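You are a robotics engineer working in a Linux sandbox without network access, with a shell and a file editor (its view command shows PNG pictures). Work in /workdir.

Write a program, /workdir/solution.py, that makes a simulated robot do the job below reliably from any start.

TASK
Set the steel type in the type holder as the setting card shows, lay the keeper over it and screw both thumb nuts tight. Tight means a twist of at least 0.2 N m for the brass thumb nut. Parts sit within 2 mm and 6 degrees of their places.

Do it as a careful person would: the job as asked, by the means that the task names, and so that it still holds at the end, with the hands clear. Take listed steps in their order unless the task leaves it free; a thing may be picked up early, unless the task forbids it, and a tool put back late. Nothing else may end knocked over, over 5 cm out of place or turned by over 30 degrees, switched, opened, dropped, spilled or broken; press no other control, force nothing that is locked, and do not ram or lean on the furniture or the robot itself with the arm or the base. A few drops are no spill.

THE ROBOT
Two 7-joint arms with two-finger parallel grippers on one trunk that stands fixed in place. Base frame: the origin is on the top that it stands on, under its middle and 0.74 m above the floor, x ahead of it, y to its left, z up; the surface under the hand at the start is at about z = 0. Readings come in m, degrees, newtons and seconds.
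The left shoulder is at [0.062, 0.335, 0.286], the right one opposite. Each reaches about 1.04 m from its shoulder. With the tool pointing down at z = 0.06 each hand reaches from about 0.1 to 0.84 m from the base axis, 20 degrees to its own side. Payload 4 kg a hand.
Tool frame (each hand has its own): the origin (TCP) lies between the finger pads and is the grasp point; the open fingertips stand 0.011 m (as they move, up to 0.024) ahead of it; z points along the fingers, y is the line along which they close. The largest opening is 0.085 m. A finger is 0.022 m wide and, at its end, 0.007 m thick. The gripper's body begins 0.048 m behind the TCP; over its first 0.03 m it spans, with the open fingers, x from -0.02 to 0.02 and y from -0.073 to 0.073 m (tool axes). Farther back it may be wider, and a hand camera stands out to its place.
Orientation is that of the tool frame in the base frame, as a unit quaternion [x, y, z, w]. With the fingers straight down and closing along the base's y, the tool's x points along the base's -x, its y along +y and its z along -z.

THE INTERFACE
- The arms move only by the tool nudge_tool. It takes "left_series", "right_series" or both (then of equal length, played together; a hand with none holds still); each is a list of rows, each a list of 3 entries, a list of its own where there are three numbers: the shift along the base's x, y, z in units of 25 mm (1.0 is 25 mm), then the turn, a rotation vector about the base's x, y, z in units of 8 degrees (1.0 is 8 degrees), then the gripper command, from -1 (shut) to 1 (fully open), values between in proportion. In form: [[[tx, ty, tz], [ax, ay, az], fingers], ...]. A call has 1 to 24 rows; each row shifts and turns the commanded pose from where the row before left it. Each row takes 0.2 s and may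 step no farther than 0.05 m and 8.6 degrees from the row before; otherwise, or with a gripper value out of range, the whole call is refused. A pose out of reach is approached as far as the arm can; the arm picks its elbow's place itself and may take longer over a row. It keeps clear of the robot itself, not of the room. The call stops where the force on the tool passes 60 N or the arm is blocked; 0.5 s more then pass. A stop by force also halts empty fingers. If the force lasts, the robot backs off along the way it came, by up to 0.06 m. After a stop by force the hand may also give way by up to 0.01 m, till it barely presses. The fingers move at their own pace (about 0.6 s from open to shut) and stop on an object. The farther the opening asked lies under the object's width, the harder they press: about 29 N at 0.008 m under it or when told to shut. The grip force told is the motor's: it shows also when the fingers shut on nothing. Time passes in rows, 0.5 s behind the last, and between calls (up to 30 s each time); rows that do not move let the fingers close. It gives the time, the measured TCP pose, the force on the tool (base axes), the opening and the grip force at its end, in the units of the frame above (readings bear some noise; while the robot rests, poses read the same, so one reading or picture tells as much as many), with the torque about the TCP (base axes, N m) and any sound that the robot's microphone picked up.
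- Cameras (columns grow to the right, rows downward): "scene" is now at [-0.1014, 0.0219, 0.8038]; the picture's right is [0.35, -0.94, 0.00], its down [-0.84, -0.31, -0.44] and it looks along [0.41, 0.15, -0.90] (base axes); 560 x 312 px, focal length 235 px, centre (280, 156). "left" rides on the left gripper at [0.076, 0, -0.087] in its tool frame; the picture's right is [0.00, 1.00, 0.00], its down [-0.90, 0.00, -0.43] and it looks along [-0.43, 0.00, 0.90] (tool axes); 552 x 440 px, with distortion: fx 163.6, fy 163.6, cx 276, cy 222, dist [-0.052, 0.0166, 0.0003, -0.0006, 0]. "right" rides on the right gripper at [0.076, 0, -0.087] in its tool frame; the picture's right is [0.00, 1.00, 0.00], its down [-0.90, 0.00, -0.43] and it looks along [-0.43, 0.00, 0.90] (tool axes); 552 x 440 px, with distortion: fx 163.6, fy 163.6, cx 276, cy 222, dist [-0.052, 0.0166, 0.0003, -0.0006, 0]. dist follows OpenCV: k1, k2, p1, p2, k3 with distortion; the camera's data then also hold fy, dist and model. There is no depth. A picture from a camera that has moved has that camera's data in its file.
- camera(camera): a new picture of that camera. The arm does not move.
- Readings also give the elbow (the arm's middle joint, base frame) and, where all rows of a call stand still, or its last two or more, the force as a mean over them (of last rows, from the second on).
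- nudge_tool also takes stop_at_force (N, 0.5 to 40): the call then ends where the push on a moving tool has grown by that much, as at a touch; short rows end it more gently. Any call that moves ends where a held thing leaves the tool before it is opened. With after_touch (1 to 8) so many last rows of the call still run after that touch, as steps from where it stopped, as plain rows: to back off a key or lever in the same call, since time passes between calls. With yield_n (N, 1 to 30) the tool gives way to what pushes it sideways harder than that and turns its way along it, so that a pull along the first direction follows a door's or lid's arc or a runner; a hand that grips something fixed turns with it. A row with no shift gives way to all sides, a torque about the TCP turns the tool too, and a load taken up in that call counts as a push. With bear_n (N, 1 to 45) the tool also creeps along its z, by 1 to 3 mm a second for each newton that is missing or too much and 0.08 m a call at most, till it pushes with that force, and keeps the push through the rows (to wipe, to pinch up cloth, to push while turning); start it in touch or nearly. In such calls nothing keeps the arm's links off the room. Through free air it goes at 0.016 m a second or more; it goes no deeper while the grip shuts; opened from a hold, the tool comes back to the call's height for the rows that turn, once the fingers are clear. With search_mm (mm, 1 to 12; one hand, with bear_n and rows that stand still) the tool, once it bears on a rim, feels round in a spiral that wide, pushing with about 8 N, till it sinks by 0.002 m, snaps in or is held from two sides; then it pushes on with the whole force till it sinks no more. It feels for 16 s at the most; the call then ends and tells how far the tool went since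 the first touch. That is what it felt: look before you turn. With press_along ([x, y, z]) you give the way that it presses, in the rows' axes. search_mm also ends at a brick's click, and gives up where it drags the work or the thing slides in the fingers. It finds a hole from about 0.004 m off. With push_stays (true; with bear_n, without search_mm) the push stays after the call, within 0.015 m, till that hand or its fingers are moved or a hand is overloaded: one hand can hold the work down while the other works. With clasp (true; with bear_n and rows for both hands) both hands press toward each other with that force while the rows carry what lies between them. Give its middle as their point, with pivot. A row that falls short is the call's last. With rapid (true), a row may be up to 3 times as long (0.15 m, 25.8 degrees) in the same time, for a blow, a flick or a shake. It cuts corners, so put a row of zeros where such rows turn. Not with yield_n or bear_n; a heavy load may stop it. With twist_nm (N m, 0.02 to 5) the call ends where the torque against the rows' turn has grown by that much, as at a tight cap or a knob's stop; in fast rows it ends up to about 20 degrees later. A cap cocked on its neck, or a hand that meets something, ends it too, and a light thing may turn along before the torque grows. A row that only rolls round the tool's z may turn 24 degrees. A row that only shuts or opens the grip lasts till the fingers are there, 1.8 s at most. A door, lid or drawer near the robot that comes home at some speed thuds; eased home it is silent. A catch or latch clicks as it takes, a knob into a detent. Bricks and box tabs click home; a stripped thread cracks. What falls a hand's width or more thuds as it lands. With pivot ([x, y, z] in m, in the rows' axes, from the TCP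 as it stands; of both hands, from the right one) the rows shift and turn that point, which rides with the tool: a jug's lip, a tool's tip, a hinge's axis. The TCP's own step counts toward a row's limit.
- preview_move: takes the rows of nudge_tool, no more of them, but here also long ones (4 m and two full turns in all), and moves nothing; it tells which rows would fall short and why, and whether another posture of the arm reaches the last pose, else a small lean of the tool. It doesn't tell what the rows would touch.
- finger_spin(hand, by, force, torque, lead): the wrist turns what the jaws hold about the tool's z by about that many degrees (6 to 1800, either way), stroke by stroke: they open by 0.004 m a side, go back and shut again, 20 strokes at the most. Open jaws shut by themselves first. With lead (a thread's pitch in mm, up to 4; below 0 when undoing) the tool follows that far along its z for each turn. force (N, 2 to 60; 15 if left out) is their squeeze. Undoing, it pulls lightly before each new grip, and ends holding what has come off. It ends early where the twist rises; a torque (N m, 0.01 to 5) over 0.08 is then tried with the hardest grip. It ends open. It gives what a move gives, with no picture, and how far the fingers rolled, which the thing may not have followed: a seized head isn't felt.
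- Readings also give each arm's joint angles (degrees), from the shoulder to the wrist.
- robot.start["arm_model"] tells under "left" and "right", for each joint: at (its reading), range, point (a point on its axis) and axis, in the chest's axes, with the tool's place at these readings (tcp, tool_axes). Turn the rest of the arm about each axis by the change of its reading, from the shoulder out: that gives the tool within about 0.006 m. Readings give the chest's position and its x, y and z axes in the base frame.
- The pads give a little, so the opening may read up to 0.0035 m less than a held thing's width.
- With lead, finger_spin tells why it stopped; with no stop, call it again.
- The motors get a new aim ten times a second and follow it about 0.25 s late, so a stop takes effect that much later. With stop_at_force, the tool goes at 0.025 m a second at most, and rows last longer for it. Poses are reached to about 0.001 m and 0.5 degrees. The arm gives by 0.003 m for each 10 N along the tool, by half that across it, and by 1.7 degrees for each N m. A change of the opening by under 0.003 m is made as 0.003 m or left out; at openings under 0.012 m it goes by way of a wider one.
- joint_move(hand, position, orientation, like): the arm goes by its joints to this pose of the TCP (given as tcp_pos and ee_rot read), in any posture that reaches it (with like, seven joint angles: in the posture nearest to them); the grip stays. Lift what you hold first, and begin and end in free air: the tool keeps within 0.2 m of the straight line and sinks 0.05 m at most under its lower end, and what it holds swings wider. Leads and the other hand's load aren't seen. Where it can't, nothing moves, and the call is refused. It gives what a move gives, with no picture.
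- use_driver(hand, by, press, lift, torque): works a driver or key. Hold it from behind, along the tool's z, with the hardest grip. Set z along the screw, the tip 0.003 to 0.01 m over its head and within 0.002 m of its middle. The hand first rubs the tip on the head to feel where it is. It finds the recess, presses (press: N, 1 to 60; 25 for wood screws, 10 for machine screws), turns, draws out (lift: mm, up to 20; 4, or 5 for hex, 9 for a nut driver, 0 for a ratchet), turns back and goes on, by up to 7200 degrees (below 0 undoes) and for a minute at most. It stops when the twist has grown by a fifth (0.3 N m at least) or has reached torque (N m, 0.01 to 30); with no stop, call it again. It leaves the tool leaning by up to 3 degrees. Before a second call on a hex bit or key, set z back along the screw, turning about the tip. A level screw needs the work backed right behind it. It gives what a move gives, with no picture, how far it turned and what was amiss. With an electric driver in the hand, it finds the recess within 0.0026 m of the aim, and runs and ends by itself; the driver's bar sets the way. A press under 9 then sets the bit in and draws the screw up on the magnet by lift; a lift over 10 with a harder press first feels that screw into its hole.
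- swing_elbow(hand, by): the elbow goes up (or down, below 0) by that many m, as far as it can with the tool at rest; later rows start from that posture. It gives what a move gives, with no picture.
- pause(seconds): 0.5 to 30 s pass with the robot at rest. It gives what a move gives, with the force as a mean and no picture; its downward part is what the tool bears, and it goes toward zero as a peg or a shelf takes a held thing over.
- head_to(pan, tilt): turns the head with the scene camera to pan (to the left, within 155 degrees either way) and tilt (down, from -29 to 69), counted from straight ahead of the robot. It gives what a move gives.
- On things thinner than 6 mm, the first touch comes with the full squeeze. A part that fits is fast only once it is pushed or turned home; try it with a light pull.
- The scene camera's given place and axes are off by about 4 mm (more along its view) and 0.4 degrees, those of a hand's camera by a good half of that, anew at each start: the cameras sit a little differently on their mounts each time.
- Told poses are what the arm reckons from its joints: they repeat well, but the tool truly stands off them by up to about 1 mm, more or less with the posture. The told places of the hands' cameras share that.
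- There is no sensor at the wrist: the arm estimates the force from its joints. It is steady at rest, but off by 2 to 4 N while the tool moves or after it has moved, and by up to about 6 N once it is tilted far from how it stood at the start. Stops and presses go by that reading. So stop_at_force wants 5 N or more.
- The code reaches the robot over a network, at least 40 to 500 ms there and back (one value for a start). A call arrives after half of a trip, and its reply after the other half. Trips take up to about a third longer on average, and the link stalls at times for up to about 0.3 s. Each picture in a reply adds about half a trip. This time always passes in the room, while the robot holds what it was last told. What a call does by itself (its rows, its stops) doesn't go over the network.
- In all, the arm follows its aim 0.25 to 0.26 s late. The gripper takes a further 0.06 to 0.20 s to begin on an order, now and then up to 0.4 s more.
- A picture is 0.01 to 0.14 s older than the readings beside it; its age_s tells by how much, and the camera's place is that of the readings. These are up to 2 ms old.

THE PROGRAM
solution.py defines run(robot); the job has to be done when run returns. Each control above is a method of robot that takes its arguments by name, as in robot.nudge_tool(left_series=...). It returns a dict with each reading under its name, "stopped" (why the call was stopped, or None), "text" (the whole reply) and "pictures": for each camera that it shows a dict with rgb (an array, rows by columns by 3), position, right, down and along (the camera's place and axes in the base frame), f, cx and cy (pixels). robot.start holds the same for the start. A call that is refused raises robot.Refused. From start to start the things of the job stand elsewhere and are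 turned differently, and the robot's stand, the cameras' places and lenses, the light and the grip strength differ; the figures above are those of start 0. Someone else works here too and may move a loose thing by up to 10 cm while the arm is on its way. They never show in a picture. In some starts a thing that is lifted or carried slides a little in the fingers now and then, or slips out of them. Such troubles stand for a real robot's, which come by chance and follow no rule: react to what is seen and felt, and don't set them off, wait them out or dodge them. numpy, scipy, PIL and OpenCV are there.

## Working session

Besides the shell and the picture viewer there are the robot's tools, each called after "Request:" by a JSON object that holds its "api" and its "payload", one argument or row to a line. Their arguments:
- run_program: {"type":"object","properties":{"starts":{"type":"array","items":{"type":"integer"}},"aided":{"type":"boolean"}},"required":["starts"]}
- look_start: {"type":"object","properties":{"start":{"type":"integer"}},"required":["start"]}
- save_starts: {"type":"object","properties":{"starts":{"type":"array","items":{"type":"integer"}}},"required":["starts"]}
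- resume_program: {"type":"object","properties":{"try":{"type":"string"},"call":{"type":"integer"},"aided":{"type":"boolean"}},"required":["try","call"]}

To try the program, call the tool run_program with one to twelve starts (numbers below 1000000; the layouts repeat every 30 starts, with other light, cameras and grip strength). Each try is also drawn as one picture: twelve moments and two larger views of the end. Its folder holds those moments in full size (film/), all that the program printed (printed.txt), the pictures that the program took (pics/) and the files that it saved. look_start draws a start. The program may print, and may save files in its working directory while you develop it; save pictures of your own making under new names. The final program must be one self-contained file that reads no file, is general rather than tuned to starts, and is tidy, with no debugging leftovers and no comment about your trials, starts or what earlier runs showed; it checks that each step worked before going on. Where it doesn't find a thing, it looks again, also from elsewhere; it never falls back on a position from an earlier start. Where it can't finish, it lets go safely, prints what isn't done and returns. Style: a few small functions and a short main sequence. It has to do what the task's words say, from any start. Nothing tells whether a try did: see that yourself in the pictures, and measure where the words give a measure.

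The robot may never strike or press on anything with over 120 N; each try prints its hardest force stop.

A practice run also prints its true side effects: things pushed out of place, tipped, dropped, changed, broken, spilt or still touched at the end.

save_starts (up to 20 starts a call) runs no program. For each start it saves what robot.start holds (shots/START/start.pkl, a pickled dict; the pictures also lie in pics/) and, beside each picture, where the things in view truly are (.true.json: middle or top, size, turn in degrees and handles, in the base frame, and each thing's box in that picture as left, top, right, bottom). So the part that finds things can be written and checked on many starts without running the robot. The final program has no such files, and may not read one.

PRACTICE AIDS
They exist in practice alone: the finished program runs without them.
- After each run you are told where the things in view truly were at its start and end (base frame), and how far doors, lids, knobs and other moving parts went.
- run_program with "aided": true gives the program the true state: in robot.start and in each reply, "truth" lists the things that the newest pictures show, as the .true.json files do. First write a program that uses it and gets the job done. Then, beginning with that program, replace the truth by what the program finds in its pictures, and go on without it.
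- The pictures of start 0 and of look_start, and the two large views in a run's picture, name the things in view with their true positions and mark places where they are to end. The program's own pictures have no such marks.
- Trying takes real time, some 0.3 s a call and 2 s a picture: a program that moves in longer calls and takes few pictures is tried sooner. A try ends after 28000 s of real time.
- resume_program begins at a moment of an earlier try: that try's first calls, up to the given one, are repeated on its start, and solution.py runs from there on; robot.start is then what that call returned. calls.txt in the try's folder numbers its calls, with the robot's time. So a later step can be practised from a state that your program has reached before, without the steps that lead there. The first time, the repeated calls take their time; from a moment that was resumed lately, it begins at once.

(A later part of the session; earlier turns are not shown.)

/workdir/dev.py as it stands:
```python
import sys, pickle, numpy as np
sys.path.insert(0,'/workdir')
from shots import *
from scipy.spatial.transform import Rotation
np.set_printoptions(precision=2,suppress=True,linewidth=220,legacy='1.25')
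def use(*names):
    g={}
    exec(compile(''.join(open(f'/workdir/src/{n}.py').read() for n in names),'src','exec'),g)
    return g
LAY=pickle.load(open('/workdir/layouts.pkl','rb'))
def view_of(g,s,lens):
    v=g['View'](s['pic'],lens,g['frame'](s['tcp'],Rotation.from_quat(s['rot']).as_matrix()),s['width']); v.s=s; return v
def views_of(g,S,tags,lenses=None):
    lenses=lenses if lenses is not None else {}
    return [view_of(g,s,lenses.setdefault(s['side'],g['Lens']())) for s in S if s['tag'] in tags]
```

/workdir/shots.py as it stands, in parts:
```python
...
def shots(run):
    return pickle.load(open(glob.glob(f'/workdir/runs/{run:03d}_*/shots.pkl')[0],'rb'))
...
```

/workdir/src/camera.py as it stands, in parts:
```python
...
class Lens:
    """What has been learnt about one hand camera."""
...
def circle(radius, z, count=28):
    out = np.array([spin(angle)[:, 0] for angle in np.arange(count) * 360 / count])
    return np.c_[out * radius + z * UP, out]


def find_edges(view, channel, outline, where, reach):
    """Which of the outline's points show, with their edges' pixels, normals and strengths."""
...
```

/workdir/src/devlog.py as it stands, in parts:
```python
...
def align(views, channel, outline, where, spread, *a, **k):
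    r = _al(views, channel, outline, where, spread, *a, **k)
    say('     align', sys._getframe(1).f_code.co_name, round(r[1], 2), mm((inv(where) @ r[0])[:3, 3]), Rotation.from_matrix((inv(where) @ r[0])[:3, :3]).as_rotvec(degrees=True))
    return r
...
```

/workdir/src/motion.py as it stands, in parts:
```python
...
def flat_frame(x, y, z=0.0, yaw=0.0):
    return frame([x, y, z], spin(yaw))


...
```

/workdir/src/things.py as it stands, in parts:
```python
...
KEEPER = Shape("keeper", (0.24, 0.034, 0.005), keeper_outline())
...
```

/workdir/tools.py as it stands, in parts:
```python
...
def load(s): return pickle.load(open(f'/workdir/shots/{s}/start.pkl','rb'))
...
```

Request:
{"api": "run_program", "payload": {
  "starts": [1,15,3],
  "aided": true
}}

```text
start 1: the program ran to its end; ended at 997 s after 344 calls; force stops 0; side effects: none; picture: runs/037_start1/film.png
truly, at the start (base frame, m): figure seven type middle [0.218, 0.098, 0.025], turned -91.0 degrees; dash type middle [0.217, 0.034, 0.025], turned -91.0 degrees; letter k type middle [0.216, 0.002, 0.025], turned -91.0 degrees; figure two type middle [0.278, 0.081, 0.025], turned -91.0 degrees; letter p type middle [0.277, 0.017, 0.025], turned -91.0 degrees; figure three type middle [0.211, -0.366, 0.025], turned -102.0 degrees; figure five type middle [0.205, -0.397, 0.025], turned -102.0 degrees; letter l type middle [0.199, -0.429, 0.025], turned -102.0 degrees; figure seven type middle [0.273, -0.362, 0.025], turned -102.0 degrees; figure four type middle [0.261, -0.425, 0.025], turned -102.0 degrees; type keeper middle [0.375, -0.177, 0.02], turned -112.0 degrees; brass thumb nut middle [0.374, 0.056, 0.008], turned -82.0 degrees; brass thumb nut middle [0.338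, -0.343, 0.008], turned -100.0 degrees; setting card middle [0.567, -0.058, 0.133], turned -94.0 degrees; type holder leaflet middle [0.536, -0.543, 0.133], turned -78.0 degrees; letter f type middle [0.267, -0.394, 0.025], turned -102.0 degrees
truly, at the end (base frame, m): figure seven type middle [0.218, 0.098, 0.025], turned -91.0 degrees; dash type middle [0.217, 0.034, 0.025], turned -91.0 degrees; letter k type middle [0.216, 0.002, 0.025], turned -91.0 degrees; figure two type middle [0.278, 0.081, 0.025], turned -91.0 degrees; letter p type middle [0.277, 0.017, 0.025], turned -91.0 degrees; figure three type middle [0.211, -0.366, 0.025], turned -102.0 degrees; figure five type middle [0.205, -0.397, 0.025], turned -102.0 degrees; letter l type middle [0.199, -0.429, 0.025], turned -102.0 degrees; figure seven type middle [0.273, -0.362, 0.025], turned -102.0 degrees; figure four type middle [0.261, -0.425, 0.025], turned -102.0 degrees; type keeper middle [0.245, -0.169, 0.039], turned -90.0 degrees; brass thumb nut middle [0.244, -0.276, 0.049], turned -43.0 degrees; brass thumb nut middle [0.245, -0.064, 0.049], turned -2.0 degrees

start 15: the program ran to its end; ended at 868 s after 313 calls; force stops 0; side effects: none; picture: runs/037_start15/film.png
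truly, at the start (base frame, m): figure seven type middle [0.186, 0.412, 0.025], turned -104.0 degrees; dash type middle [0.171, 0.35, 0.025], turned -104.0 degrees; letter k type middle [0.163, 0.319, 0.025], turned -104.0 degrees; figure two type middle [0.24, 0.382, 0.025], turned -104.0 degrees; letter p type middle [0.225, 0.32, 0.025], turned -104.0 degrees; figure three type middle [0.118, -0.142, 0.025], turned -81.0 degrees; figure five type middle [0.123, -0.174, 0.025], turned -81.0 degrees; letter l type middle [0.128, -0.205, 0.025], turned -81.0 degrees; figure seven type middle [0.174, -0.116, 0.025], turned -81.0 degrees; figure four type middle [0.185, -0.18, 0.025], turned -81.0 degrees; type keeper middle [0.276, 0.125, 0.02], turned -86.0 degrees; brass thumb nut middle [0.325, 0.357, 0.008], turned -116.0 degrees; brass thumb nut middle [0.334, -0.082, 0.008], turned -125.0 degrees; setting card middle [0.486, 0.325, 0.133], turned -86.0 degrees; type holder leaflet middle [0.528, -0.124, 0.133], turned -86.0 degrees; keeper rest middle [0.276, 0.125, 0.009], turned -86.0 degrees
truly, at the end (base frame, m): figure seven type middle [0.186, 0.412, 0.025], turned -104.0 degrees; dash type middle [0.171, 0.35, 0.025], turned -104.0 degrees; letter k type middle [0.163, 0.319, 0.025], turned -104.0 degrees; figure two type middle [0.24, 0.382, 0.025], turned -104.0 degrees; letter p type middle [0.225, 0.32, 0.025], turned -104.0 degrees; figure three type middle [0.118, -0.142, 0.025], turned -81.0 degrees; figure five type middle [0.123, -0.174, 0.025], turned -81.0 degrees; letter l type middle [0.128, -0.205, 0.025], turned -81.0 degrees; figure seven type middle [0.174, -0.116, 0.025], turned -81.0 degrees; figure four type middle [0.185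, -0.18, 0.025], turned -81.0 degrees; type keeper middle [0.195, 0.128, 0.039], turned -90.0 degrees; brass thumb nut middle [0.194, 0.023, 0.049], turned -170.0 degrees; brass thumb nut middle [0.195, 0.235, 0.049], turned -27.0 degrees; outer plate middle [0.162, -0.807, 0.02], turned -90.0 degrees; push-on clip middle [0.217, -0.807, 0.019], turned -90.0 degrees; outer plate middle [0.272, -0.807, 0.02], turned -90.0 degrees

start 3: the program ran to its end; ended at 790 s after 263 calls; force stops 0; side effects: none; picture: runs/037_start3/film.png
truly, at the start (base frame, m): figure seven type middle [0.116, 0.115, 0.025], turned -86.0 degrees; figure two type middle [0.177, 0.103, 0.025], turned -86.0 degrees; letter p type middle [0.181, 0.039, 0.025], turned -86.0 degrees; figure three type middle [0.193, -0.494, 0.025], turned -88.0 degrees; figure seven type middle [0.252, -0.476, 0.025], turned -88.0 degrees; figure four type middle [0.254, -0.54, 0.025], turned -88.0 degrees; type keeper middle [0.279, -0.194, 0.02], turned -79.0 degrees; brass thumb nut middle [0.284, -0.019, 0.008], turned -111.0 degrees; brass thumb nut middle [0.321, -0.351, 0.008], turned -121.0 degrees; type holder leaflet middle [0.49, -0.573, 0.133], turned -98.0 degrees; setting card middle [0.508, -0.058, 0.133], turned -101.0 degrees; letter f type middle [0.253, -0.508, 0.025], turned -88.0 degrees; keeper rest middle [0.279, -0.194, 0.009], turned -79.0 degrees; type block middle [0.223, -0.509, 0.008], turned -88.0 degrees; type holder middle [0.195, -0.22, 0.027], turned -90.0 degrees; letter r type middle [0.192, -0.462, 0.025], turned -88.0 degrees
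truly, at the end (base frame, m): figure seven type middle [0.116, 0.115, 0.025], turned -86.0 degrees; letter k type middle [0.123, 0.02, 0.025], turned -86.0 degrees; figure two type middle [0.177, 0.103, 0.025], turned -86.0 degrees; figure three type middle [0.193, -0.494, 0.025], turned -88.0 degrees; figure five type middle [0.194, -0.526, 0.025], turned -88.0 degrees; letter l type middle [0.195, -0.558, 0.025], turned -88.0 degrees; figure seven type middle [0.252, -0.476, 0.025], turned -88.0 degrees; figure four type middle [0.254, -0.54, 0.025], turned -88.0 degrees; type keeper middle [0.194, -0.219, 0.039], turned -90.0 degrees; brass thumb nut middle [0.194, -0.114, 0.049], turned -70.0 degrees; brass thumb nut middle [0.195, -0.326, 0.049], turned 179.0 degrees; letter f type middle [0.253, -0.508, 0.025], turned -88.0 degrees; type block middle [0.223, -0.509, 0.008], turned -88.0 degrees; letter r type middle [0.192, -0.462, 0.025], turned -88.0 degrees; type holder leaflet middle [0.49, -0.573, 0.133], turned -98.0 degrees
```

```bash
cd /workdir && for s in 1 15 3; do echo "--- $s"; grep -E "spun|wrung|tighten|TROUBLE|SHORT|felt" runs/037_start$s/log.txt | cut -c1-170; done
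```

```text
--- 1
[236s 177] TROUBLE the keeper in the hand and the holder cannot be made out call 136
[254s 191]   felt to 4.9 F [-0.3  0.4 -1.5]
[406s 310]   felt to 35.6 F [-1.3  0.5  3.9]
[479s 367]   felt to 48.4 F [0.7 1.2 0.3]
[544s 429]    spun (1030.0, False) ['stopped', 'text', 'clock', 'chest position', 'chest axes', 'head pan, tilt', 'fingers rolled', 'strokes', 'truth', 'pictures']
[616s 498]    spun (900.0, False) ['stopped', 'text', 'clock', 'chest position', 'chest axes', 'head pan, tilt', 'fingers rolled', 'strokes', 'truth', 'pictures']
[654s 532]    spun (218.0, True) ['stopped', 'text', 'clock', 'chest position', 'chest axes', 'head pan, tilt', 'fingers rolled', 'strokes', 'truth', 'pictures']
[678s 557]   wrung
[691s 572]    spun (2.0, True) ['stopped', 'text', 'clock', 'chest position', 'chest axes', 'head pan, tilt', 'fingers rolled', 'strokes', 'truth', 'pictures']
[691s 572]   tighten True 69.9
[757s 633]   felt to 56.3 F [0.  1.4 2.3]
[832s 727]    spun (990.0, False) ['stopped', 'text', 'clock', 'chest position', 'chest axes', 'head pan, tilt', 'fingers rolled', 'strokes', 'truth', 'pictures']
[904s 809]    spun (900.0, False) ['stopped', 'text', 'clock', 'chest position', 'chest axes', 'head pan, tilt', 'fingers rolled', 'strokes', 'truth', 'pictures']
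[942s 853]    spun (270.0, True) ['stopped', 'text', 'clock', 'chest position', 'chest axes', 'head pan, tilt', 'fingers rolled', 'strokes', 'truth', 'pictures']
[967s 880]   wrung
[979s 895]    spun (1.0, True) ['stopped', 'text', 'clock', 'chest position', 'chest axes', 'head pan, tilt', 'fingers rolled', 'strokes', 'truth', 'pictures']
[979s 895]   tighten True 70.2
--- 15
[142s 111]   felt to 35.6 F [-0.3 -1.8  4.6]
[162s 128] TROUBLE the nut is no longer where it was call 103
[331s 275]   felt to 48.6 F [-0.7  1.1  7.9]
[395s 341]    spun (990.0, False) ['stopped', 'text', 'clock', 'chest position', 'chest axes', 'head pan, tilt', 'fingers rolled', 'strokes', 'truth', 'pictures']
[467s 408]    spun (900.0, False) ['stopped', 'text', 'clock', 'chest position', 'chest axes', 'head pan, tilt', 'fingers rolled', 'strokes', 'truth', 'pictures']
[506s 445]    spun (282.0, True) ['stopped', 'text', 'clock', 'chest position', 'chest axes', 'head pan, tilt', 'fingers rolled', 'strokes', 'truth', 'pictures']
[529s 466]   wrung
[545s 483]    spun (44.0, True) ['stopped', 'text', 'clock', 'chest position', 'chest axes', 'head pan, tilt', 'fingers rolled', 'strokes', 'truth', 'pictures']
[545s 483]   tighten True 69.3
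[642s 557]   felt to 49.1 F [ 0.8 -1.7  0.1]
[706s 637]    spun (1030.0, False) ['stopped', 'text', 'clock', 'chest position', 'chest axes', 'head pan, tilt', 'fingers rolled', 'strokes', 'truth', 'pictures']
[778s 727]    spun (910.0, False) ['stopped', 'text', 'clock', 'chest position', 'chest axes', 'head pan, tilt', 'fingers rolled', 'strokes', 'truth', 'pictures']
[816s 772]    spun (230.0, True) ['stopped', 'text', 'clock', 'chest position', 'chest axes', 'head pan, tilt', 'fingers rolled', 'strokes', 'truth', 'pictures']
[840s 798]   wrung
[855s 815]    spun (32.0, True) ['stopped', 'text', 'clock', 'chest position', 'chest axes', 'head pan, tilt', 'fingers rolled', 'strokes', 'truth', 'pictures']
[855s 815]   tighten True 69.8
--- 3
[176s 136]   felt to 36.6 F [ 2.4 -1.   2.6]
[222s 182]   felt to 53.2 F [-0.9  1.6  0.4]
[299s 265]    spun (1020.0, False) ['stopped', 'text', 'clock', 'chest position', 'chest axes', 'head pan, tilt', 'fingers rolled', 'strokes', 'truth', 'pictures']
[370s 344]    spun (900.0, False) ['stopped', 'text', 'clock', 'chest position', 'chest axes', 'head pan, tilt', 'fingers rolled', 'strokes', 'truth', 'pictures']
[407s 384]    spun (244.0, True) ['stopped', 'text', 'clock', 'chest position', 'chest axes', 'head pan, tilt', 'fingers rolled', 'strokes', 'truth', 'pictures']
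[430s 405]   wrung
[443s 417]    spun (17.0, True) ['stopped', 'text', 'clock', 'chest position', 'chest axes', 'head pan, tilt', 'fingers rolled', 'strokes', 'truth', 'pictures']
[443s 417]   tighten True 69.8
[495s 463]   felt to -0.4 F [-0.1 -1.9  0.3]
[551s 507]   felt to 49.4 F [ 0.3 -1.5 -0.4]
[612s 569]    spun (870.0, False) ['stopped', 'text', 'clock', 'chest position', 'chest axes', 'head pan, tilt', 'fingers rolled', 'strokes', 'truth', 'pictures']
[683s 645]    spun (900.0, False) ['stopped', 'text', 'clock', 'chest position', 'chest axes', 'head pan, tilt', 'fingers rolled', 'strokes', 'truth', 'pictures']
[742s 714]    spun (410.0, True) ['stopped', 'text', 'clock', 'chest position', 'chest axes', 'head pan, tilt', 'fingers rolled', 'strokes', 'truth', 'pictures']
[763s 742]   wrung
[774s 756]    spun (1.0, True) ['stopped', 'text', 'clock', 'chest position', 'chest axes', 'head pan, tilt', 'fingers rolled', 'strokes', 'truth', 'pictures']
[774s 756]   tighten True 68.4
```

```bash
cd /workdir; awk '/== call/{c++} c==1' runs/037_start1/log.txt | cut -c1-230 | head -30; echo; grep -A22 -B4 "no longer" runs/037_start15/log.txt | cut -c1-170 | grep -v "align" ; grep -A3 "felt to 5[36]" runs/037_start*/log.txt | cut -c1-120
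```

```text
[188s 129] == call 93 keeper ('left', 'pick', array([ 0.37, -0.18,  0.04, 68.22,  0.  ]), 'place', array([ 0.24, -0.17,  0.05, 90.03, -0.  ]), 'goal', [244.9, -171.1, 36.5], 'cost', 0, 'of', 18, 'q', [51, 50, -16, 68, 14, 64, 45])
[191s 132]      align confirm 0.4 [-0.0, 0.0, 0.0] [ 0.    0.   -0.17]
[191s 132]   confirm ([0.0, -0.0, 0.0], 'type keeper err [-0.6, -1.4, 0.3] yaw 0.1 tilt 0') shot 15
[198s 137]   picked w 0.034
[211s 152]      align take_aim 0.87 [-0.8, -0.1, -0.2] [ 0.  0. -0.]
[211s 152]      align see_held 0.42 [-0.0, 0.7, -1.1] [-0.03  0.42  0.18]
[219s 161]      align take_aim 0.89 [-0.5, -0.1, -0.3] [0.   0.   0.02]
[219s 161]      align see_held 0.42 [-0.0, 0.5, -1.2] [-0.02  0.51  0.  ]
[228s 170]      align take_aim 0.85 [-1.2, -0.3, -0.2] [ 0.  0. -0.]
[228s 170]      align see_held 0.4 [-0.0, 0.7, -1.2] [-0.03  0.73  0.14]
[236s 177]      align take_aim 0.89 [-0.7, -0.2, -0.3] [0. 0. 0.]
[236s 177]      align see_held 0.4 [-0.0, 0.6, -0.8] [-0.03  1.26  0.03]
[236s 177] TROUBLE the keeper in the hand and the holder cannot be made out call 136
[252s 190]     # 147 nudge_tool STOP stopped in row 5 (left hand): the force on the tool changed by as much as was asked; the commanded pose now li
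[254s 191]     # 148 nudge_tool STOP stopped in row 3 (left hand): the force on the tool changed by as much as was asked; the commanded pose now li
[254s 191]   felt to 4.9 F [-0.3  0.4 -1.5]
[256s 193]   put down [ 0.11 -0.02  0.07 90.03 -0.13]
[264s 197]      align find_again 1.0 [-0.0, -0.2, 0.0] [ 0.    0.   -0.02]
[264s 197] find_again holder True type holder err [0.4, 1.3] yaw -0.0 tilt 0 shot 24
[269s 201]      align find_again 1.0 [0.9, -0.9, 0.0] [ 0.    0.   -1.01]
[269s 201] find_again type block True type block err [0.6, 1.6, -0.5] yaw -0.0 tilt 0 shot 25
[351s 261]   finds [(1.93, [112.0, -18.8, 2.8]), (1.92, [111.0, -18.2, 3.6]), (1.72, [112.5, -16.6, 6.4])]
[351s 268]   refined [111.5, -17.8, 2.5] up [0. 0. 1.] border [0.86] filled [0.9] views 5
[351s 268]      align settle 0.76 [0.8, 0.2, -0.6] [0.   0.   0.07]
[351s 268]   closely at [110.0, -20.0, 2.5] True shot 31
[351s 268] LOOKED FOR keeper [111.2, -17.0, 0.0] tilt 0.0 type keeper err [0.2, 2.0, -0.5] yaw -179.6 tilt 0
[351s 268]   seated False [-151.7, -134.2, 0.0] 0.0 type keeper err [0.2, 2.0, -0.5] yaw -179.6 tilt 0 type holder err [0.4, 1.3] yaw -0.0 tilt 0

[156s 124] find_again nut True brass thumb nut err [-0.2, -1.0, 0.0] yaw 125.0 tilt 0 shot 13
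[159s 126] == call 100 nut ('right', 'pick', array([   0.33,   -0.08,    0.03, -144.  ,    0.  ]), 'place', array([  0.19,   0.23,   0.08, -13.97,  -0.  ]), 'goal', [194.
[162s 128]   confirm None shot 14
[162s 128] TROUBLE the nut is no longer where it was call 103
[170s 135] find_again holder True type holder err [-0.1, -1.3] yaw 0.0 tilt 0 shot 15
[179s 142] find_again type block True type block err [-0.1, -0.8, -0.5] yaw 0.4 tilt 0 shot 16
[210s 168]   finds [(-0.49, [375.1, -43.4, 32.7]), (-0.51, [373.0, -42.7, 29.1]), (-0.93, [302.0, -23.6, 78.3])]
[210s 173]   refined [375.8, -42.0, 29.2] up [ 1. -0.  0.] border [-0.07] filled [-0.45] views 5
[210s 173]   closely at [333.8, -83.0, 8.0] False shot 22
[254s 206]   finds [(1.56, [379.0, 0.5, 9.7]), (0.37, [203.6, 35.4, 41.2]), (0.33, [203.8, 19.8, 39.2])]
[285s 232]   finds [(1.84, [380.3, 2.2, 13.3]), (1.84, [381.5, 2.1, 13.8]), (-0.57, [416.3, 41.0, 67.2])]
[285s 236]   refined [381.1, 2.9, 7.9] up [ 0. -0.  1.] border [0.88] filled [0.92] views 5
[285s 236]   closely at [379.0, 0.5, 9.7] True shot 32
[285s 236] LOOKED FOR nut [381.0, 2.3, 0.0] tilt 0.0 brass thumb nut err [0.0, -0.7, 0.0] yaw 132.9 tilt 0
[296s 242] == call 185 nut ('right', 'pick', array([   0.38,    0.  ,    0.03, -122.15,    0.  ]), 'place', array([  0.19,   0.23,   0.08, -15.97,  -0.  ]), 'goal', [194.
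[299s 245]   confirm ([-0.2, -0.1, 0.0], 'brass thumb nut err [-0.1, -0.8, 0.0] yaw 132.9 tilt 0') shot 32
[306s 249]   picked w 0.028
[320s 264]   aim shot 34 change [-0.1, -0.0, -0.1] [0. 0. 0.] | held brass thumb nut err [-1.0, -0.8, 0.8] yaw 132.8 tilt 0 | base type keeper err [-0.3, -0.2, -0.4] yaw 
[330s 274]     # 214 nudge_tool STOP stopped in row 6 (right hand): the force on the tool changed by as much as was asked; the commanded pose now l
[331s 275]   felt to 48.6 F [-0.7  1.1  7.9]
runs/037_start1/log.txt:[757s 633]   felt to 56.3 F [0.  1.4 2.3]
runs/037_start1/log.txt-[767s 649]     # 325 nudge_tool STOP stopped in row 2 (left hand): it sank and bears again, or i
runs/037_start1/log.txt-[767s 649]   SEARCHED to 50.9
runs/037_start1/log.txt-[832s 727]     # 326 spin [245.0, -276.5, 76.2] 0.0412 ['fingers rolled: 990.0']
--
runs/037_start3/log.txt:[222s 182]   felt to 53.2 F [-0.9  1.6  0.4]
runs/037_start3/log.txt-[234s 197]     # 159 nudge_tool STOP stopped in row 2 (left hand): it sank and bears again, or i
runs/037_start3/log.txt-[234s 197]   SEARCHED to 47.9
runs/037_start3/log.txt-[299s 265]     # 160 spin [194.7, -114.0, 73.0] 0.0416 ['fingers rolled: 1020.0']
```

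```bash
cd /workdir && cat > tmp/k1.py <<'EOF'
from off import *
import cv2
S=pickle.load(open('runs/037_start1/shots.pkl','rb')); lens=Lens(); ims=[]
view_of(g,S[0],lens)
for i in (15,16):
    s=S[i]; lens.mount=s['mount']; lens.mat=s['mat']; v=view_of(g,s,lens)
    t=[t for t in s['truth'] if t['name']=='type keeper'][0]; w=flat_frame(*(np.array(t['centre'])-[0,0,.0025]),t['yaw'])
    im=cv2.resize(s['pic']['rgb'][:,:,::-1],None,fx=2,fy=2,interpolation=cv2.INTER_CUBIC)
    w,fit=align([v],'yellow',KEEPER.outline,w,[.002,.002,.002,0,1,1]); print(fit)
    keep,px,nm,st=find_edges(v,'yellow',KEEPER.outline,w,1.5)
    for p,q in zip(px,st): cv2.circle(im,tuple(np.round(p*2+.5).astype(int).tolist()),2,(0,255,0) if q>.1 else (0,0,255),-1)
    ims.append(im[:700,350:750])
    ims.append(cv2.cvtColor(cv2.resize(np.clip(v.yellow*2+60,0,255).astype(np.uint8),None,fx=2,fy=2),cv2.COLOR_GRAY2BGR)[:700,350:750])
cv2.imwrite('tmp/v.png',np.hstack(ims))
EOF
./py tmp/k1.py
```

```text
0.7835820895522388
0.2222222222222222
```

View /workdir/tmp/v.png

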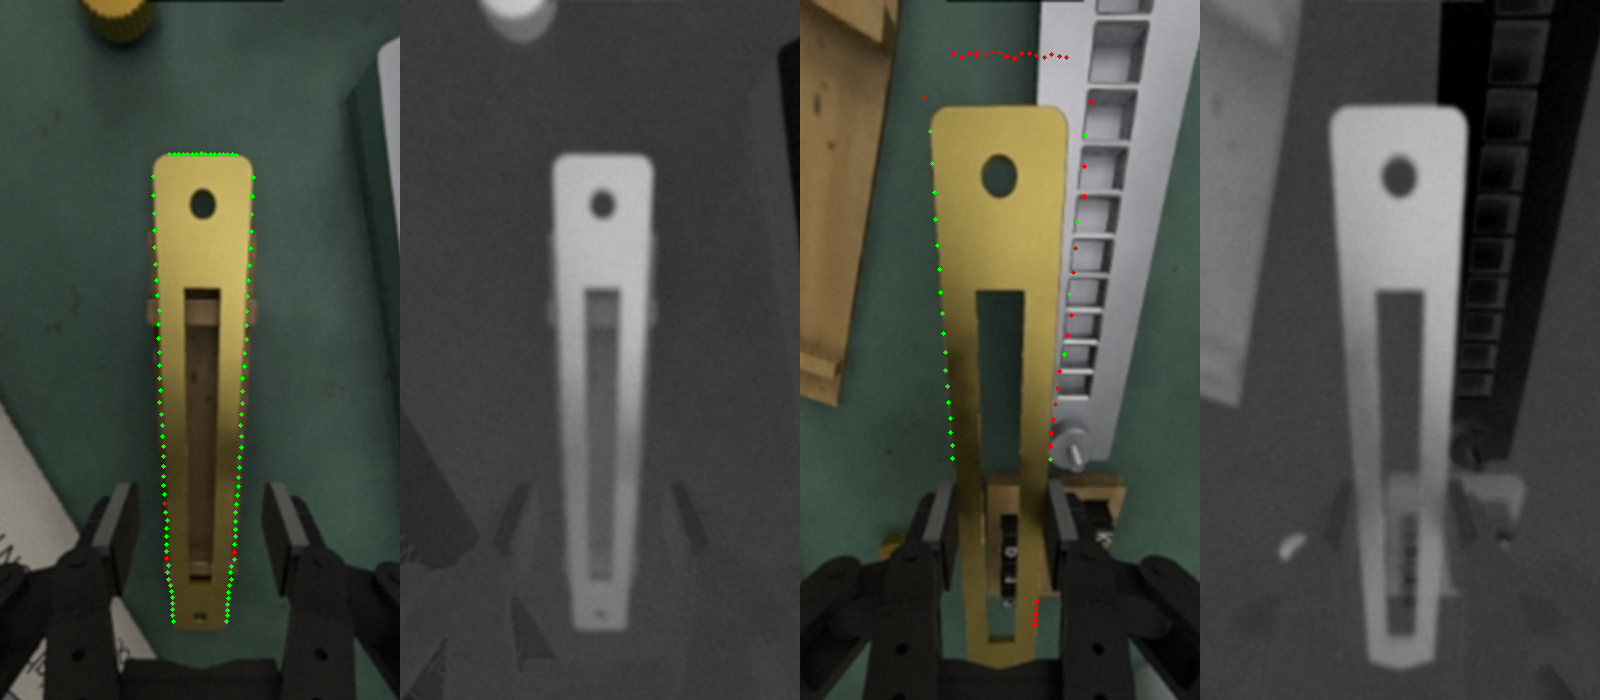

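```bash
cd /workdir && ls && wc -l src/*.py && cat src/motion.py
```

```text
both.sh
build.sh
build_truth.sh
dev.py
ed.py
kin.py
layouts.pkl
lib0.py
off.py
pics
py
runs
shots
shots.py
solution.py
src
src_v1
src_v2
src_v3
src_v4
start0
t1.py
t2.py
t3.py
t4.py
t5.py
tmp
tools.py
   203 src/bench.py
   166 src/camera.py
    64 src/collect.py
   110 src/devlog.py
    46 src/drops.py
    86 src/glyphs.py
   314 src/handling.py
   187 src/job.py
    11 src/look1.py
   398 src/motion.py
     4 src/nuttest.py
    23 src/probe.py
   217 src/rescue.py
     9 src/test1.py
   123 src/things.py
   110 src/truth1.py
   193 src/truth2.py
  2264 total
from collections import namedtuple
from contextlib import suppress

import cv2
import numpy as np
from scipy.ndimage import gaussian_filter, gaussian_filter1d, map_coordinates
from scipy.optimize import least_squares, linear_sum_assignment
from scipy.spatial import cKDTree
from scipy.spatial.transform import Rotation


class Trouble(Exception):
    """A step did not work, but may if it is tried again."""


class DeadEnd(Exception):
    """The job cannot be finished."""


# ---------------------------------------------------------------- geometry
# Lengths are metres and angles degrees. A frame is a 4 x 4 matrix. A hand pose is
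# (x, y, z, yaw, lean); a positive lean tips the fingers toward the hand camera's side.

UP, FLAT = np.array([0.0, 0.0, 1.0]), np.array([1.0, 1.0, 0.0])
inv, norm = np.linalg.inv, np.linalg.norm


def wrap(angle):
    return (angle + 180.0) % 360.0 - 180.0


def unit(v):
    return v / norm(v, axis=-1, keepdims=True)


def ramp(value, low, high):
    return np.clip((value - low) / (high - low), 0, 1)


def spin(yaw):
    return Rotation.from_euler("z", yaw, degrees=True).as_matrix()


def frame(place, axes=np.eye(3)):
    result = np.eye(4)
    result[:3, :3], result[:3, 3] = axes, place
    return result


def flat_frame(x, y, z=0.0, yaw=0.0):
    return frame([x, y, z], spin(yaw))


def moved(start, by):
    """The frame shifted and, with six numbers, turned (rotation vector) in its own axes."""
    turn = Rotation.from_rotvec(by[3:6] if len(by) > 3 else [0, 0, 0], degrees=True)
    return start @ frame(by[:3], turn.as_matrix())


def place_points(where, points):
    return np.asarray(points, float) @ where[:3, :3].T + where[:3, 3]


def heading(where):
    return np.degrees(np.arctan2(where[1, 0], where[0, 0]))


def lattice(width, depth, cell):
    """Points on a plane, as rows from back to front and columns from left to right."""
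    u = (np.arange(round(width / cell)) - (round(width / cell) - 1) / 2) * cell
    v = (np.arange(round(depth / cell)) - (round(depth / cell) - 1) / 2) * -cell
    return np.stack(np.broadcast_arrays(u[None], v[:, None], 0.0), -1)


def voxels(size, cell):
    """Points that fill a box round the origin, indexed by x, y and z."""
    counts = np.round(np.divide(size, cell))
    return np.stack(np.meshgrid(*[(np.arange(n) - (n - 1) / 2) * cell for n in counts], indexing="ij"), -1)


def tool_axes(pose):
    angles = np.asarray(pose, float)[..., 3:5] + [0.0, 180.0]
    return Rotation.from_euler("ZY", angles, degrees=True).as_matrix()


def tool_frame(pose):
    return frame(pose[:3], tool_axes(pose))


def hand_pose(tool):
    yaw, lean = np.arctan2(-tool[0, 1], tool[1, 1]), np.arctan2(tool[2, 0], -tool[2, 2])
    return np.r_[tool[:3, 3], np.degrees([yaw, lean])]


def shifted(pose, by):
    return pose + np.r_[by, 0.0, 0.0]


def raised(pose, by):
    return shifted(pose, by * UP)


# ---------------------------------------------------------------- arms

WRIST = 0.3095                    # from the TCP back to the wrist joint
UPPER_ARM, FOREARM = 0.4208, 0.3143
REACH = (0.250, 0.722)            # usable distances from shoulder to wrist
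FULL_OPENING = 0.085
TRAVEL_HEIGHT, CLUTTER_HEIGHT = 0.11, 0.041
BACK_OF_BENCH = 0.61
PARKED_JOINTS = [-75, 15, 0, 88, 0, 77, 0]
COLUMNS = np.array([[0.06, 0.33, 0.054], [0.06, -0.33, 0.054], [-0.015, 0.0, 0.042]])   # x, y, radius
SHOULDER_GAP = 0.018              # how far a hand keeps from the shoulders, unless it has to work there
BODY_BALLS = np.array(            # x, y, z and radius in the tool frame, the wrist last
    [[0, .038, -.05, .024], [0, -.038, -.05, .024], [.072, 0, -.1, .03]]
    + [[0, 0, -back, .045] for back in (.1, .15, .2, .25, WRIST)])
FINGER_BALL = np.array([[0, 0, 0, .022]])
KEEPER_BALLS = np.array([[x, 0, .016, .022] for x in (-.105, -.05, 0, .05, .105)])
CAMERA_PLACE = np.array([0.076, 0.0, -0.087])
CAMERA_AXES = np.array([[0, -0.9, -0.43], [1, 0, 0], [0, -0.43, 0.9]])


def tip_ahead(opening):
    """How far the fingertips stand ahead of the TCP."""
    return 0.024 - 0.013 * ((opening + 0.012) / 0.097) ** 2


class Arm:
    def __init__(self, robot, side):
        self.robot, self.side = robot, side
        self.sign = 1 if side == "left" else -1
        self.shoulder = np.array([0.06, 0.33 * self.sign, 0.2857])
        self.reply = robot.start
        self.aim = self.tool
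        self.opening = FULL_OPENING
        self.part = self.held = None      # the thing in the fingers, and its frame in the tool frame
        self.boards, self.clutter = cKDTree(np.zeros((0, 3))), cKDTree(np.zeros((0, 2)))
        self.lens = Lens()

    def read(self, name):
        return np.array(self.reply[f"{self.side}_{name}"], float)

    @property
    def tool(self):
        """The measured tool frame."""
        return frame(self.read("tcp_pos"), Rotation.from_quat(self.read("ee_rot")).as_matrix())

    @property
    def width(self):
        return float(self.read("width"))

    @property
    def roll(self):
        """The wrist's last joint, counted the way of the yaw."""
        return -self.sign * self.read("joint angles")[6]

    @property
    def off_aim(self):
        miss = inv(self.aim) @ self.tool
        return norm(miss[:3, 3]) > 0.006 or Rotation.from_matrix(miss[:3, :3]).magnitude() > np.radians(6)

    @property
    def pose(self):
        """The commanded hand pose."""
        return hand_pose(self.aim)

    @property
    def load_height(self):
        """The height of the held part's underside."""
        return Thing(self.part.shape, self.tool @ self.held).lowest

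    @property
    def bent_back(self):
        """Whether the wrist has flipped over, which narrows its range."""
        return self.read("joint angles")[5] < 0

    # -- reach

    def to_polar(self, pose):
        """Bearing and distance of the wrist, height, the camera's turn from outward, lean."""
        out = pose[:2] - WRIST * tool_axes(pose)[:2, 2] - self.shoulder[:2]
        bearing = np.degrees(np.arctan2(out[1], out[0]))
        return np.array([bearing, np.hypot(*out), pose[2], wrap(pose[3] + 180 - bearing), pose[4]])

    def from_polar(self, polar):
        bearing, radius, z, turn, lean = np.moveaxis(np.asarray(polar, float), -1, 0)
        pose = np.stack([radius * np.cos(np.radians(bearing)), radius * np.sin(np.radians(bearing)),
                         z, turn + bearing - 180, lean], -1)
        pose[..., :2] += self.shoulder[:2] + WRIST * tool_axes(pose)[..., :2, 2]
        return pose

    def posture(self, poses):
        """Slope of the upper arm, bend and roll of the wrist and the bend's downward part, with the elbow up."""
        axes = tool_axes(poses)
        span = poses[:, :3] - WRIST * axes[:, :, 2] - self.shoulder
        length = norm(span, axis=1, keepdims=True)
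        along = (UPPER_ARM ** 2 - FOREARM ** 2 + length ** 2) / (2 * length)
        rise = unit(UP - unit(span) * unit(span)[:, 2:])
        elbow = unit(span) * along + rise * np.sqrt(np.maximum(UPPER_ARM ** 2 - along ** 2, 0))
        fore = np.einsum("ni,nij->nj", unit(span - elbow), axes)
        under_forearm = np.cross(unit(np.cross(UP, span)), unit(span - elbow))
        return np.degrees([np.arctan2(elbow[:, 2], np.sum(elbow[:, :2] * unit(span[:, :2]), axis=1)),
                           np.arccos(np.clip(fore[:, 2], -1, 1)), np.arctan2(fore[:, 1], fore[:, 0]),
                           np.arcsin(np.clip(np.sum(axes[:, :, 2] * under_forearm, axis=1), -1, 1))])

    def room(self, poses, gap=SHOULDER_GAP):
        """For each pose, the room to each of the arm's limits and obstacles; a degree counts as 1 mm."""
        poses = np.atleast_2d(poses)
        shape = np.r_[KEEPER_BALLS if self.part and self.part.shape is KEEPER else FINGER_BALL, BODY_BALLS]
        balls, radius = poses[:, None, :3] + np.einsum("nij,bj->nbi", tool_axes(poses), shape[:, :3]), shape[:, 3]
        span = balls[:, -1] - self.shoulder
        slope, bend, roll, dip = self.posture(poses)
        forearm = self.shoulder[:2] + np.linspace(0.3, 1, 8)[:, None, None] * span[:, :2]
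        columns = norm(balls[:, :, None, :2] - COLUMNS[:, :2], axis=-1) - COLUMNS[:, 2]
        columns[:, -len(BODY_BALLS):, :2] -= gap
        boards = self.boards.query(balls, distance_upper_bound=0.15)[0]
        body, girth = balls[:, -len(BODY_BALLS):], BODY_BALLS[:, 3]
        clutter = np.hypot(self.clutter.query(body[..., :2], distance_upper_bound=0.08)[0],
                           np.maximum(body[..., 2] - CLUTTER_HEIGHT, 0))
        return np.c_[norm(span, axis=1) - REACH[0], REACH[1] - norm(span, axis=1),
                     np.c_[81 - slope, dip - 6, 112 - bend, 158 - abs(roll)] / 1000,
                     np.min(np.minimum(clutter, body[..., 2] - 0.008) - girth, axis=1),
                     np.min(columns.min(2) - radius, axis=1), np.min(boards - radius, axis=1) - 0.012,
                     norm(forearm - COLUMNS[2, :2], axis=-1).min(0) - 0.085,
                     BACK_OF_BENCH - np.max(balls[..., 0] + radius, axis=1)]

    def margin(self, poses, gap=SHOULDER_GAP):
        """The least room over the last but one axis of an array of poses."""
        poses = np.asarray(poses, float)
        return self.room(poses.reshape(-1, 5), gap).reshape(poses.shape[:-2] + (-1,)).min(-1)

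    def route(self, start, goal, detour=0):
        """Poses from start to goal that swing round the shoulder and keep clear, or None.

        Ever wider ways are tried, from the given one on.
        """
        a, b = self.to_polar(start), self.to_polar(goal)
        if abs(a[3]) > 120 and np.array_equal(start, self.pose):
            a[3] += 360 * np.round((self.roll - a[3]) / 360)
        floor = np.minimum(0.0, self.room([start, goal]).min(0) - 0.002)
        floor[5] = -1.0 if abs(a[3]) > 150 else floor[5]
        chance = np.random.default_rng(0)
        for attempt in range(detour, 400):
            stops = [a, b]
            if attempt:
                shift = chance.normal(size=5) * [12, 0.05, 0.08, 25, 8] * min(2.0, attempt / 40)
                shift[2] = abs(shift[2])
                stops[1:1] = a + (b - a) * np.sort(chance.random((2, 5 if attempt % 2 else 1)), axis=0) + shift
            poses = self.from_polar(np.vstack([
                np.linspace(p, q, 2 + int(np.max(abs(q - p) / [4, .03, .03, 7, 5])))[1:]
                for p, q in zip(stops, stops[1:])]))
            if np.all(self.room(poses) >= floor):
                return poses
        return None

    def viewpoints(self, points, toward=UP, nearest=0.15, like=None, offsets=np.zeros((1, 3)), share=1.0):
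        """Poses that show a share of these points from a direction: the handiest or the most alike first.

        The camera stands on that line of sight through the points' middle, or at one of the offsets from it.
        """
        yaw, lean, distance, offset = (grid.ravel() for grid in np.meshgrid(
            np.arange(-180, 180, 15), np.arange(-45, 46, 7.5), nearest + np.arange(0, 0.25, 0.02), range(len(offsets))))
        poses = np.c_[np.zeros((len(yaw), 3)), yaw + (0 if like is None else like[3]), lean]
        axes = tool_axes(poses)
        eyes = np.mean(points, axis=0) + distance[:, None] * toward + offsets[offset]
        poses[:, :3] = eyes - axes @ CAMERA_PLACE
        camera = self.robot.start["pictures"][self.side]
        pixels = to_pixels(camera, *np.moveaxis((points - eyes[:, None]) @ axes @ CAMERA_AXES, -1, 0))
        central = norm(pixels - [camera["cx"], camera["cy"]], axis=-1) < 205
        shown = np.mean(in_picture(camera, pixels, 0.0) & central, axis=1)
        cost = 600 * distance + 200 * norm(offsets[offset], axis=1) + 90 * (1 - shown) + (
            0.4 * abs(lean) + 0.15 * abs(self.posture(poses)[2]) if like is None
            else 2.5 * abs(yaw) + 1.5 * abs(lean - like[4]))
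        lowest = TRAVEL_HEIGHT if self.part else 0.085
        order = np.argsort(cost)
        poses = poses[order[((shown >= share) & (poses[:, 2] > lowest))[order]]]
        return poses[self.room(poses).min(1) > 0.004] if len(poses) else poses

    # -- moves

    def rows(self, poses, step, turn=8.0):
        rows, last = [], self.aim
        grip = float(np.clip(2 * self.opening / FULL_OPENING - 1, -1, 1))
        for tool in map(tool_frame, np.atleast_2d(poses)):
            shift = tool[:3, 3] - last[:3, 3]
            twist = Rotation.from_matrix(tool[:3, :3] @ last[:3, :3].T).as_rotvec(degrees=True)
            n = 1 + int(max(norm(shift) / step, norm(twist) / turn) - 1e-6)
            rows += [[(shift / n / 0.025).tolist(), (twist / n / 8).tolist(), grip]] * n
            last = tool
        return rows

    def in_reach(self, poses):
        """Ask the robot whether it can follow these poses from where it is."""
        poses = poses[np.unique(np.linspace(0, len(poses) - 1, 24).round().astype(int))]
        try:
            reply = self.robot.preview_move(**{f"{self.side}_series": self.rows(poses, 10.0, 360.0)})
        except self.robot.Refused:
            return True
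        return "fall short" not in reply["text"]

    def play(self, rows, **options):
        """Run rows; returns False if the robot stopped early."""
        for first in range(0, len(rows), 24):
            batch = rows[first:first + 24]
            self.reply = self.robot.nudge_tool(**{f"{self.side}_series": batch}, **options)
            for shift, twist, _ in batch:
                turn = Rotation.from_rotvec(np.multiply(twist, 8), degrees=True).as_matrix()
                self.aim = frame(self.aim[:3, 3] + np.multiply(shift, 0.025), turn @ self.aim[:3, :3])
            stopped = self.reply["stopped"]
            if self.off_aim and not stopped:      # the arm may just be late
                self.reply = self.robot.pause(seconds=1.5)
            if stopped or self.off_aim:
                if options:
                    self.aim[2, 3] = self.tool[2, 3]
                else:
                    self.aim = self.tool
                if stopped and "left the tool" in stopped:
                    raise Trouble("a part slipped out of the fingers")
                return False
        return True

    def go(self, poses, step=0.045):
        """Follow poses; where the arm falls short in free air, it goes on from the nearest of them."""
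        poses = np.atleast_2d(poses)
        for _ in range(3):
            if self.play(self.rows(poses, step)):
                return
            if self.reply["stopped"] or norm(self.read("ft_force")) > 12:
                break
            poses = poses[np.argmin(norm(wrap(poses - self.pose) * [1, 1, 1, 0.005, 0.005], axis=1)):]
        raise Trouble(f"the {self.side} arm does not get through")

    def try_travel(self, goal):
        """Go to a pose if the robot finds a whole way there open; returns whether it did."""
        self.rise_to(min(TRAVEL_HEIGHT, goal[2]))
        for detour in (0, 40, 80):
            way = self.route(self.pose, goal, detour)
            if way is not None and self.in_reach(way):
                self.go(way)
                return True
        return False

    def travel(self, goal):
        if not self.try_travel(goal):
            way = self.route(self.pose, goal)
            if way is None:
                raise Trouble(f"no clear way for the {self.side} hand")
            self.go(way)

    def rise_to(self, z, step=0.02):
        """Lift the hand straight up or, where the arm cannot do that, toward its own shoulder."""
        if self.pose[2] < z - 0.001 and not self.play(self.rows(raised(self.pose, z - self.pose[2]), step)):
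            inward = 0.03 * unit((self.shoulder - self.pose[:3]) * FLAT) * (self.pose[2] > 0.07)
            self.go(shifted(self.pose, inward + (z - self.pose[2]) * UP), step)

    def steer(self, point, goal, heights):
        """Lower a point that rides with the tool over a goal, correcting by the measured pose."""
        for step, height in enumerate(heights + heights[-1:] * 3):
            miss = goal - place_points(self.tool, point)
            if step >= len(heights) and norm(miss[:2]) < 0.0005:
                break
            self.go(shifted(self.pose, miss * ([0.5, 0.5, 1] if step else [0.8, 0.8, 1]) + height * UP), 0.008)

    def feel_down(self, z, force=7.0):
        """Gently lower the held part till its underside is at a height, or it meets something."""
        for _ in range(3):
            before = self.load_height
            arrived = self.play(self.rows(raised(self.pose, z - before), 0.002), stop_at_force=force)
            if arrived or self.load_height < z + 0.001 or before - self.load_height < 0.001:
                break

    def feel_round(self):
        """Bear down lightly and feel in a spiral till the held part sinks."""
        self.play([[[0, 0, 0], [0, 0, 0], -1]] * 2, bear_n=8, search_mm=4, press_along=[0, 0, -1])
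        self.aim = self.tool

    def set_opening(self, opening):
        self.opening = opening
        self.play(self.rows(self.pose, 1.0))
        return self.width

    def park(self):
        """Go to the side of the bench and put the wrist and the elbow in order there."""
        home = self.from_polar([75.0 * self.sign, 0.42, 0.31, 0.0, 0.0])
        if self.bent_back:
            self.travel(self.from_polar([75.0 * self.sign, 0.42, 0.42, 0.0, 50.0]))
            with suppress(self.robot.Refused):
                self.reply = self.robot.joint_move(hand=self.side, position=home[:3].tolist(), like=PARKED_JOINTS,
                                                   orientation=Rotation.from_matrix(tool_axes(home)).as_quat().tolist())
                self.aim = tool_frame(home)
        self.travel(home)
        if abs(self.read("joint angles")[2]) > 25:
            self.reply = self.robot.swing_elbow(hand=self.side, by=0.3)

    def look(self):
        self.reply = self.robot.pause(seconds=0.5)
        picture = self.robot.camera(camera=self.side)["pictures"][self.side]
        return View(picture, self.lens, self.tool, self.width)
```

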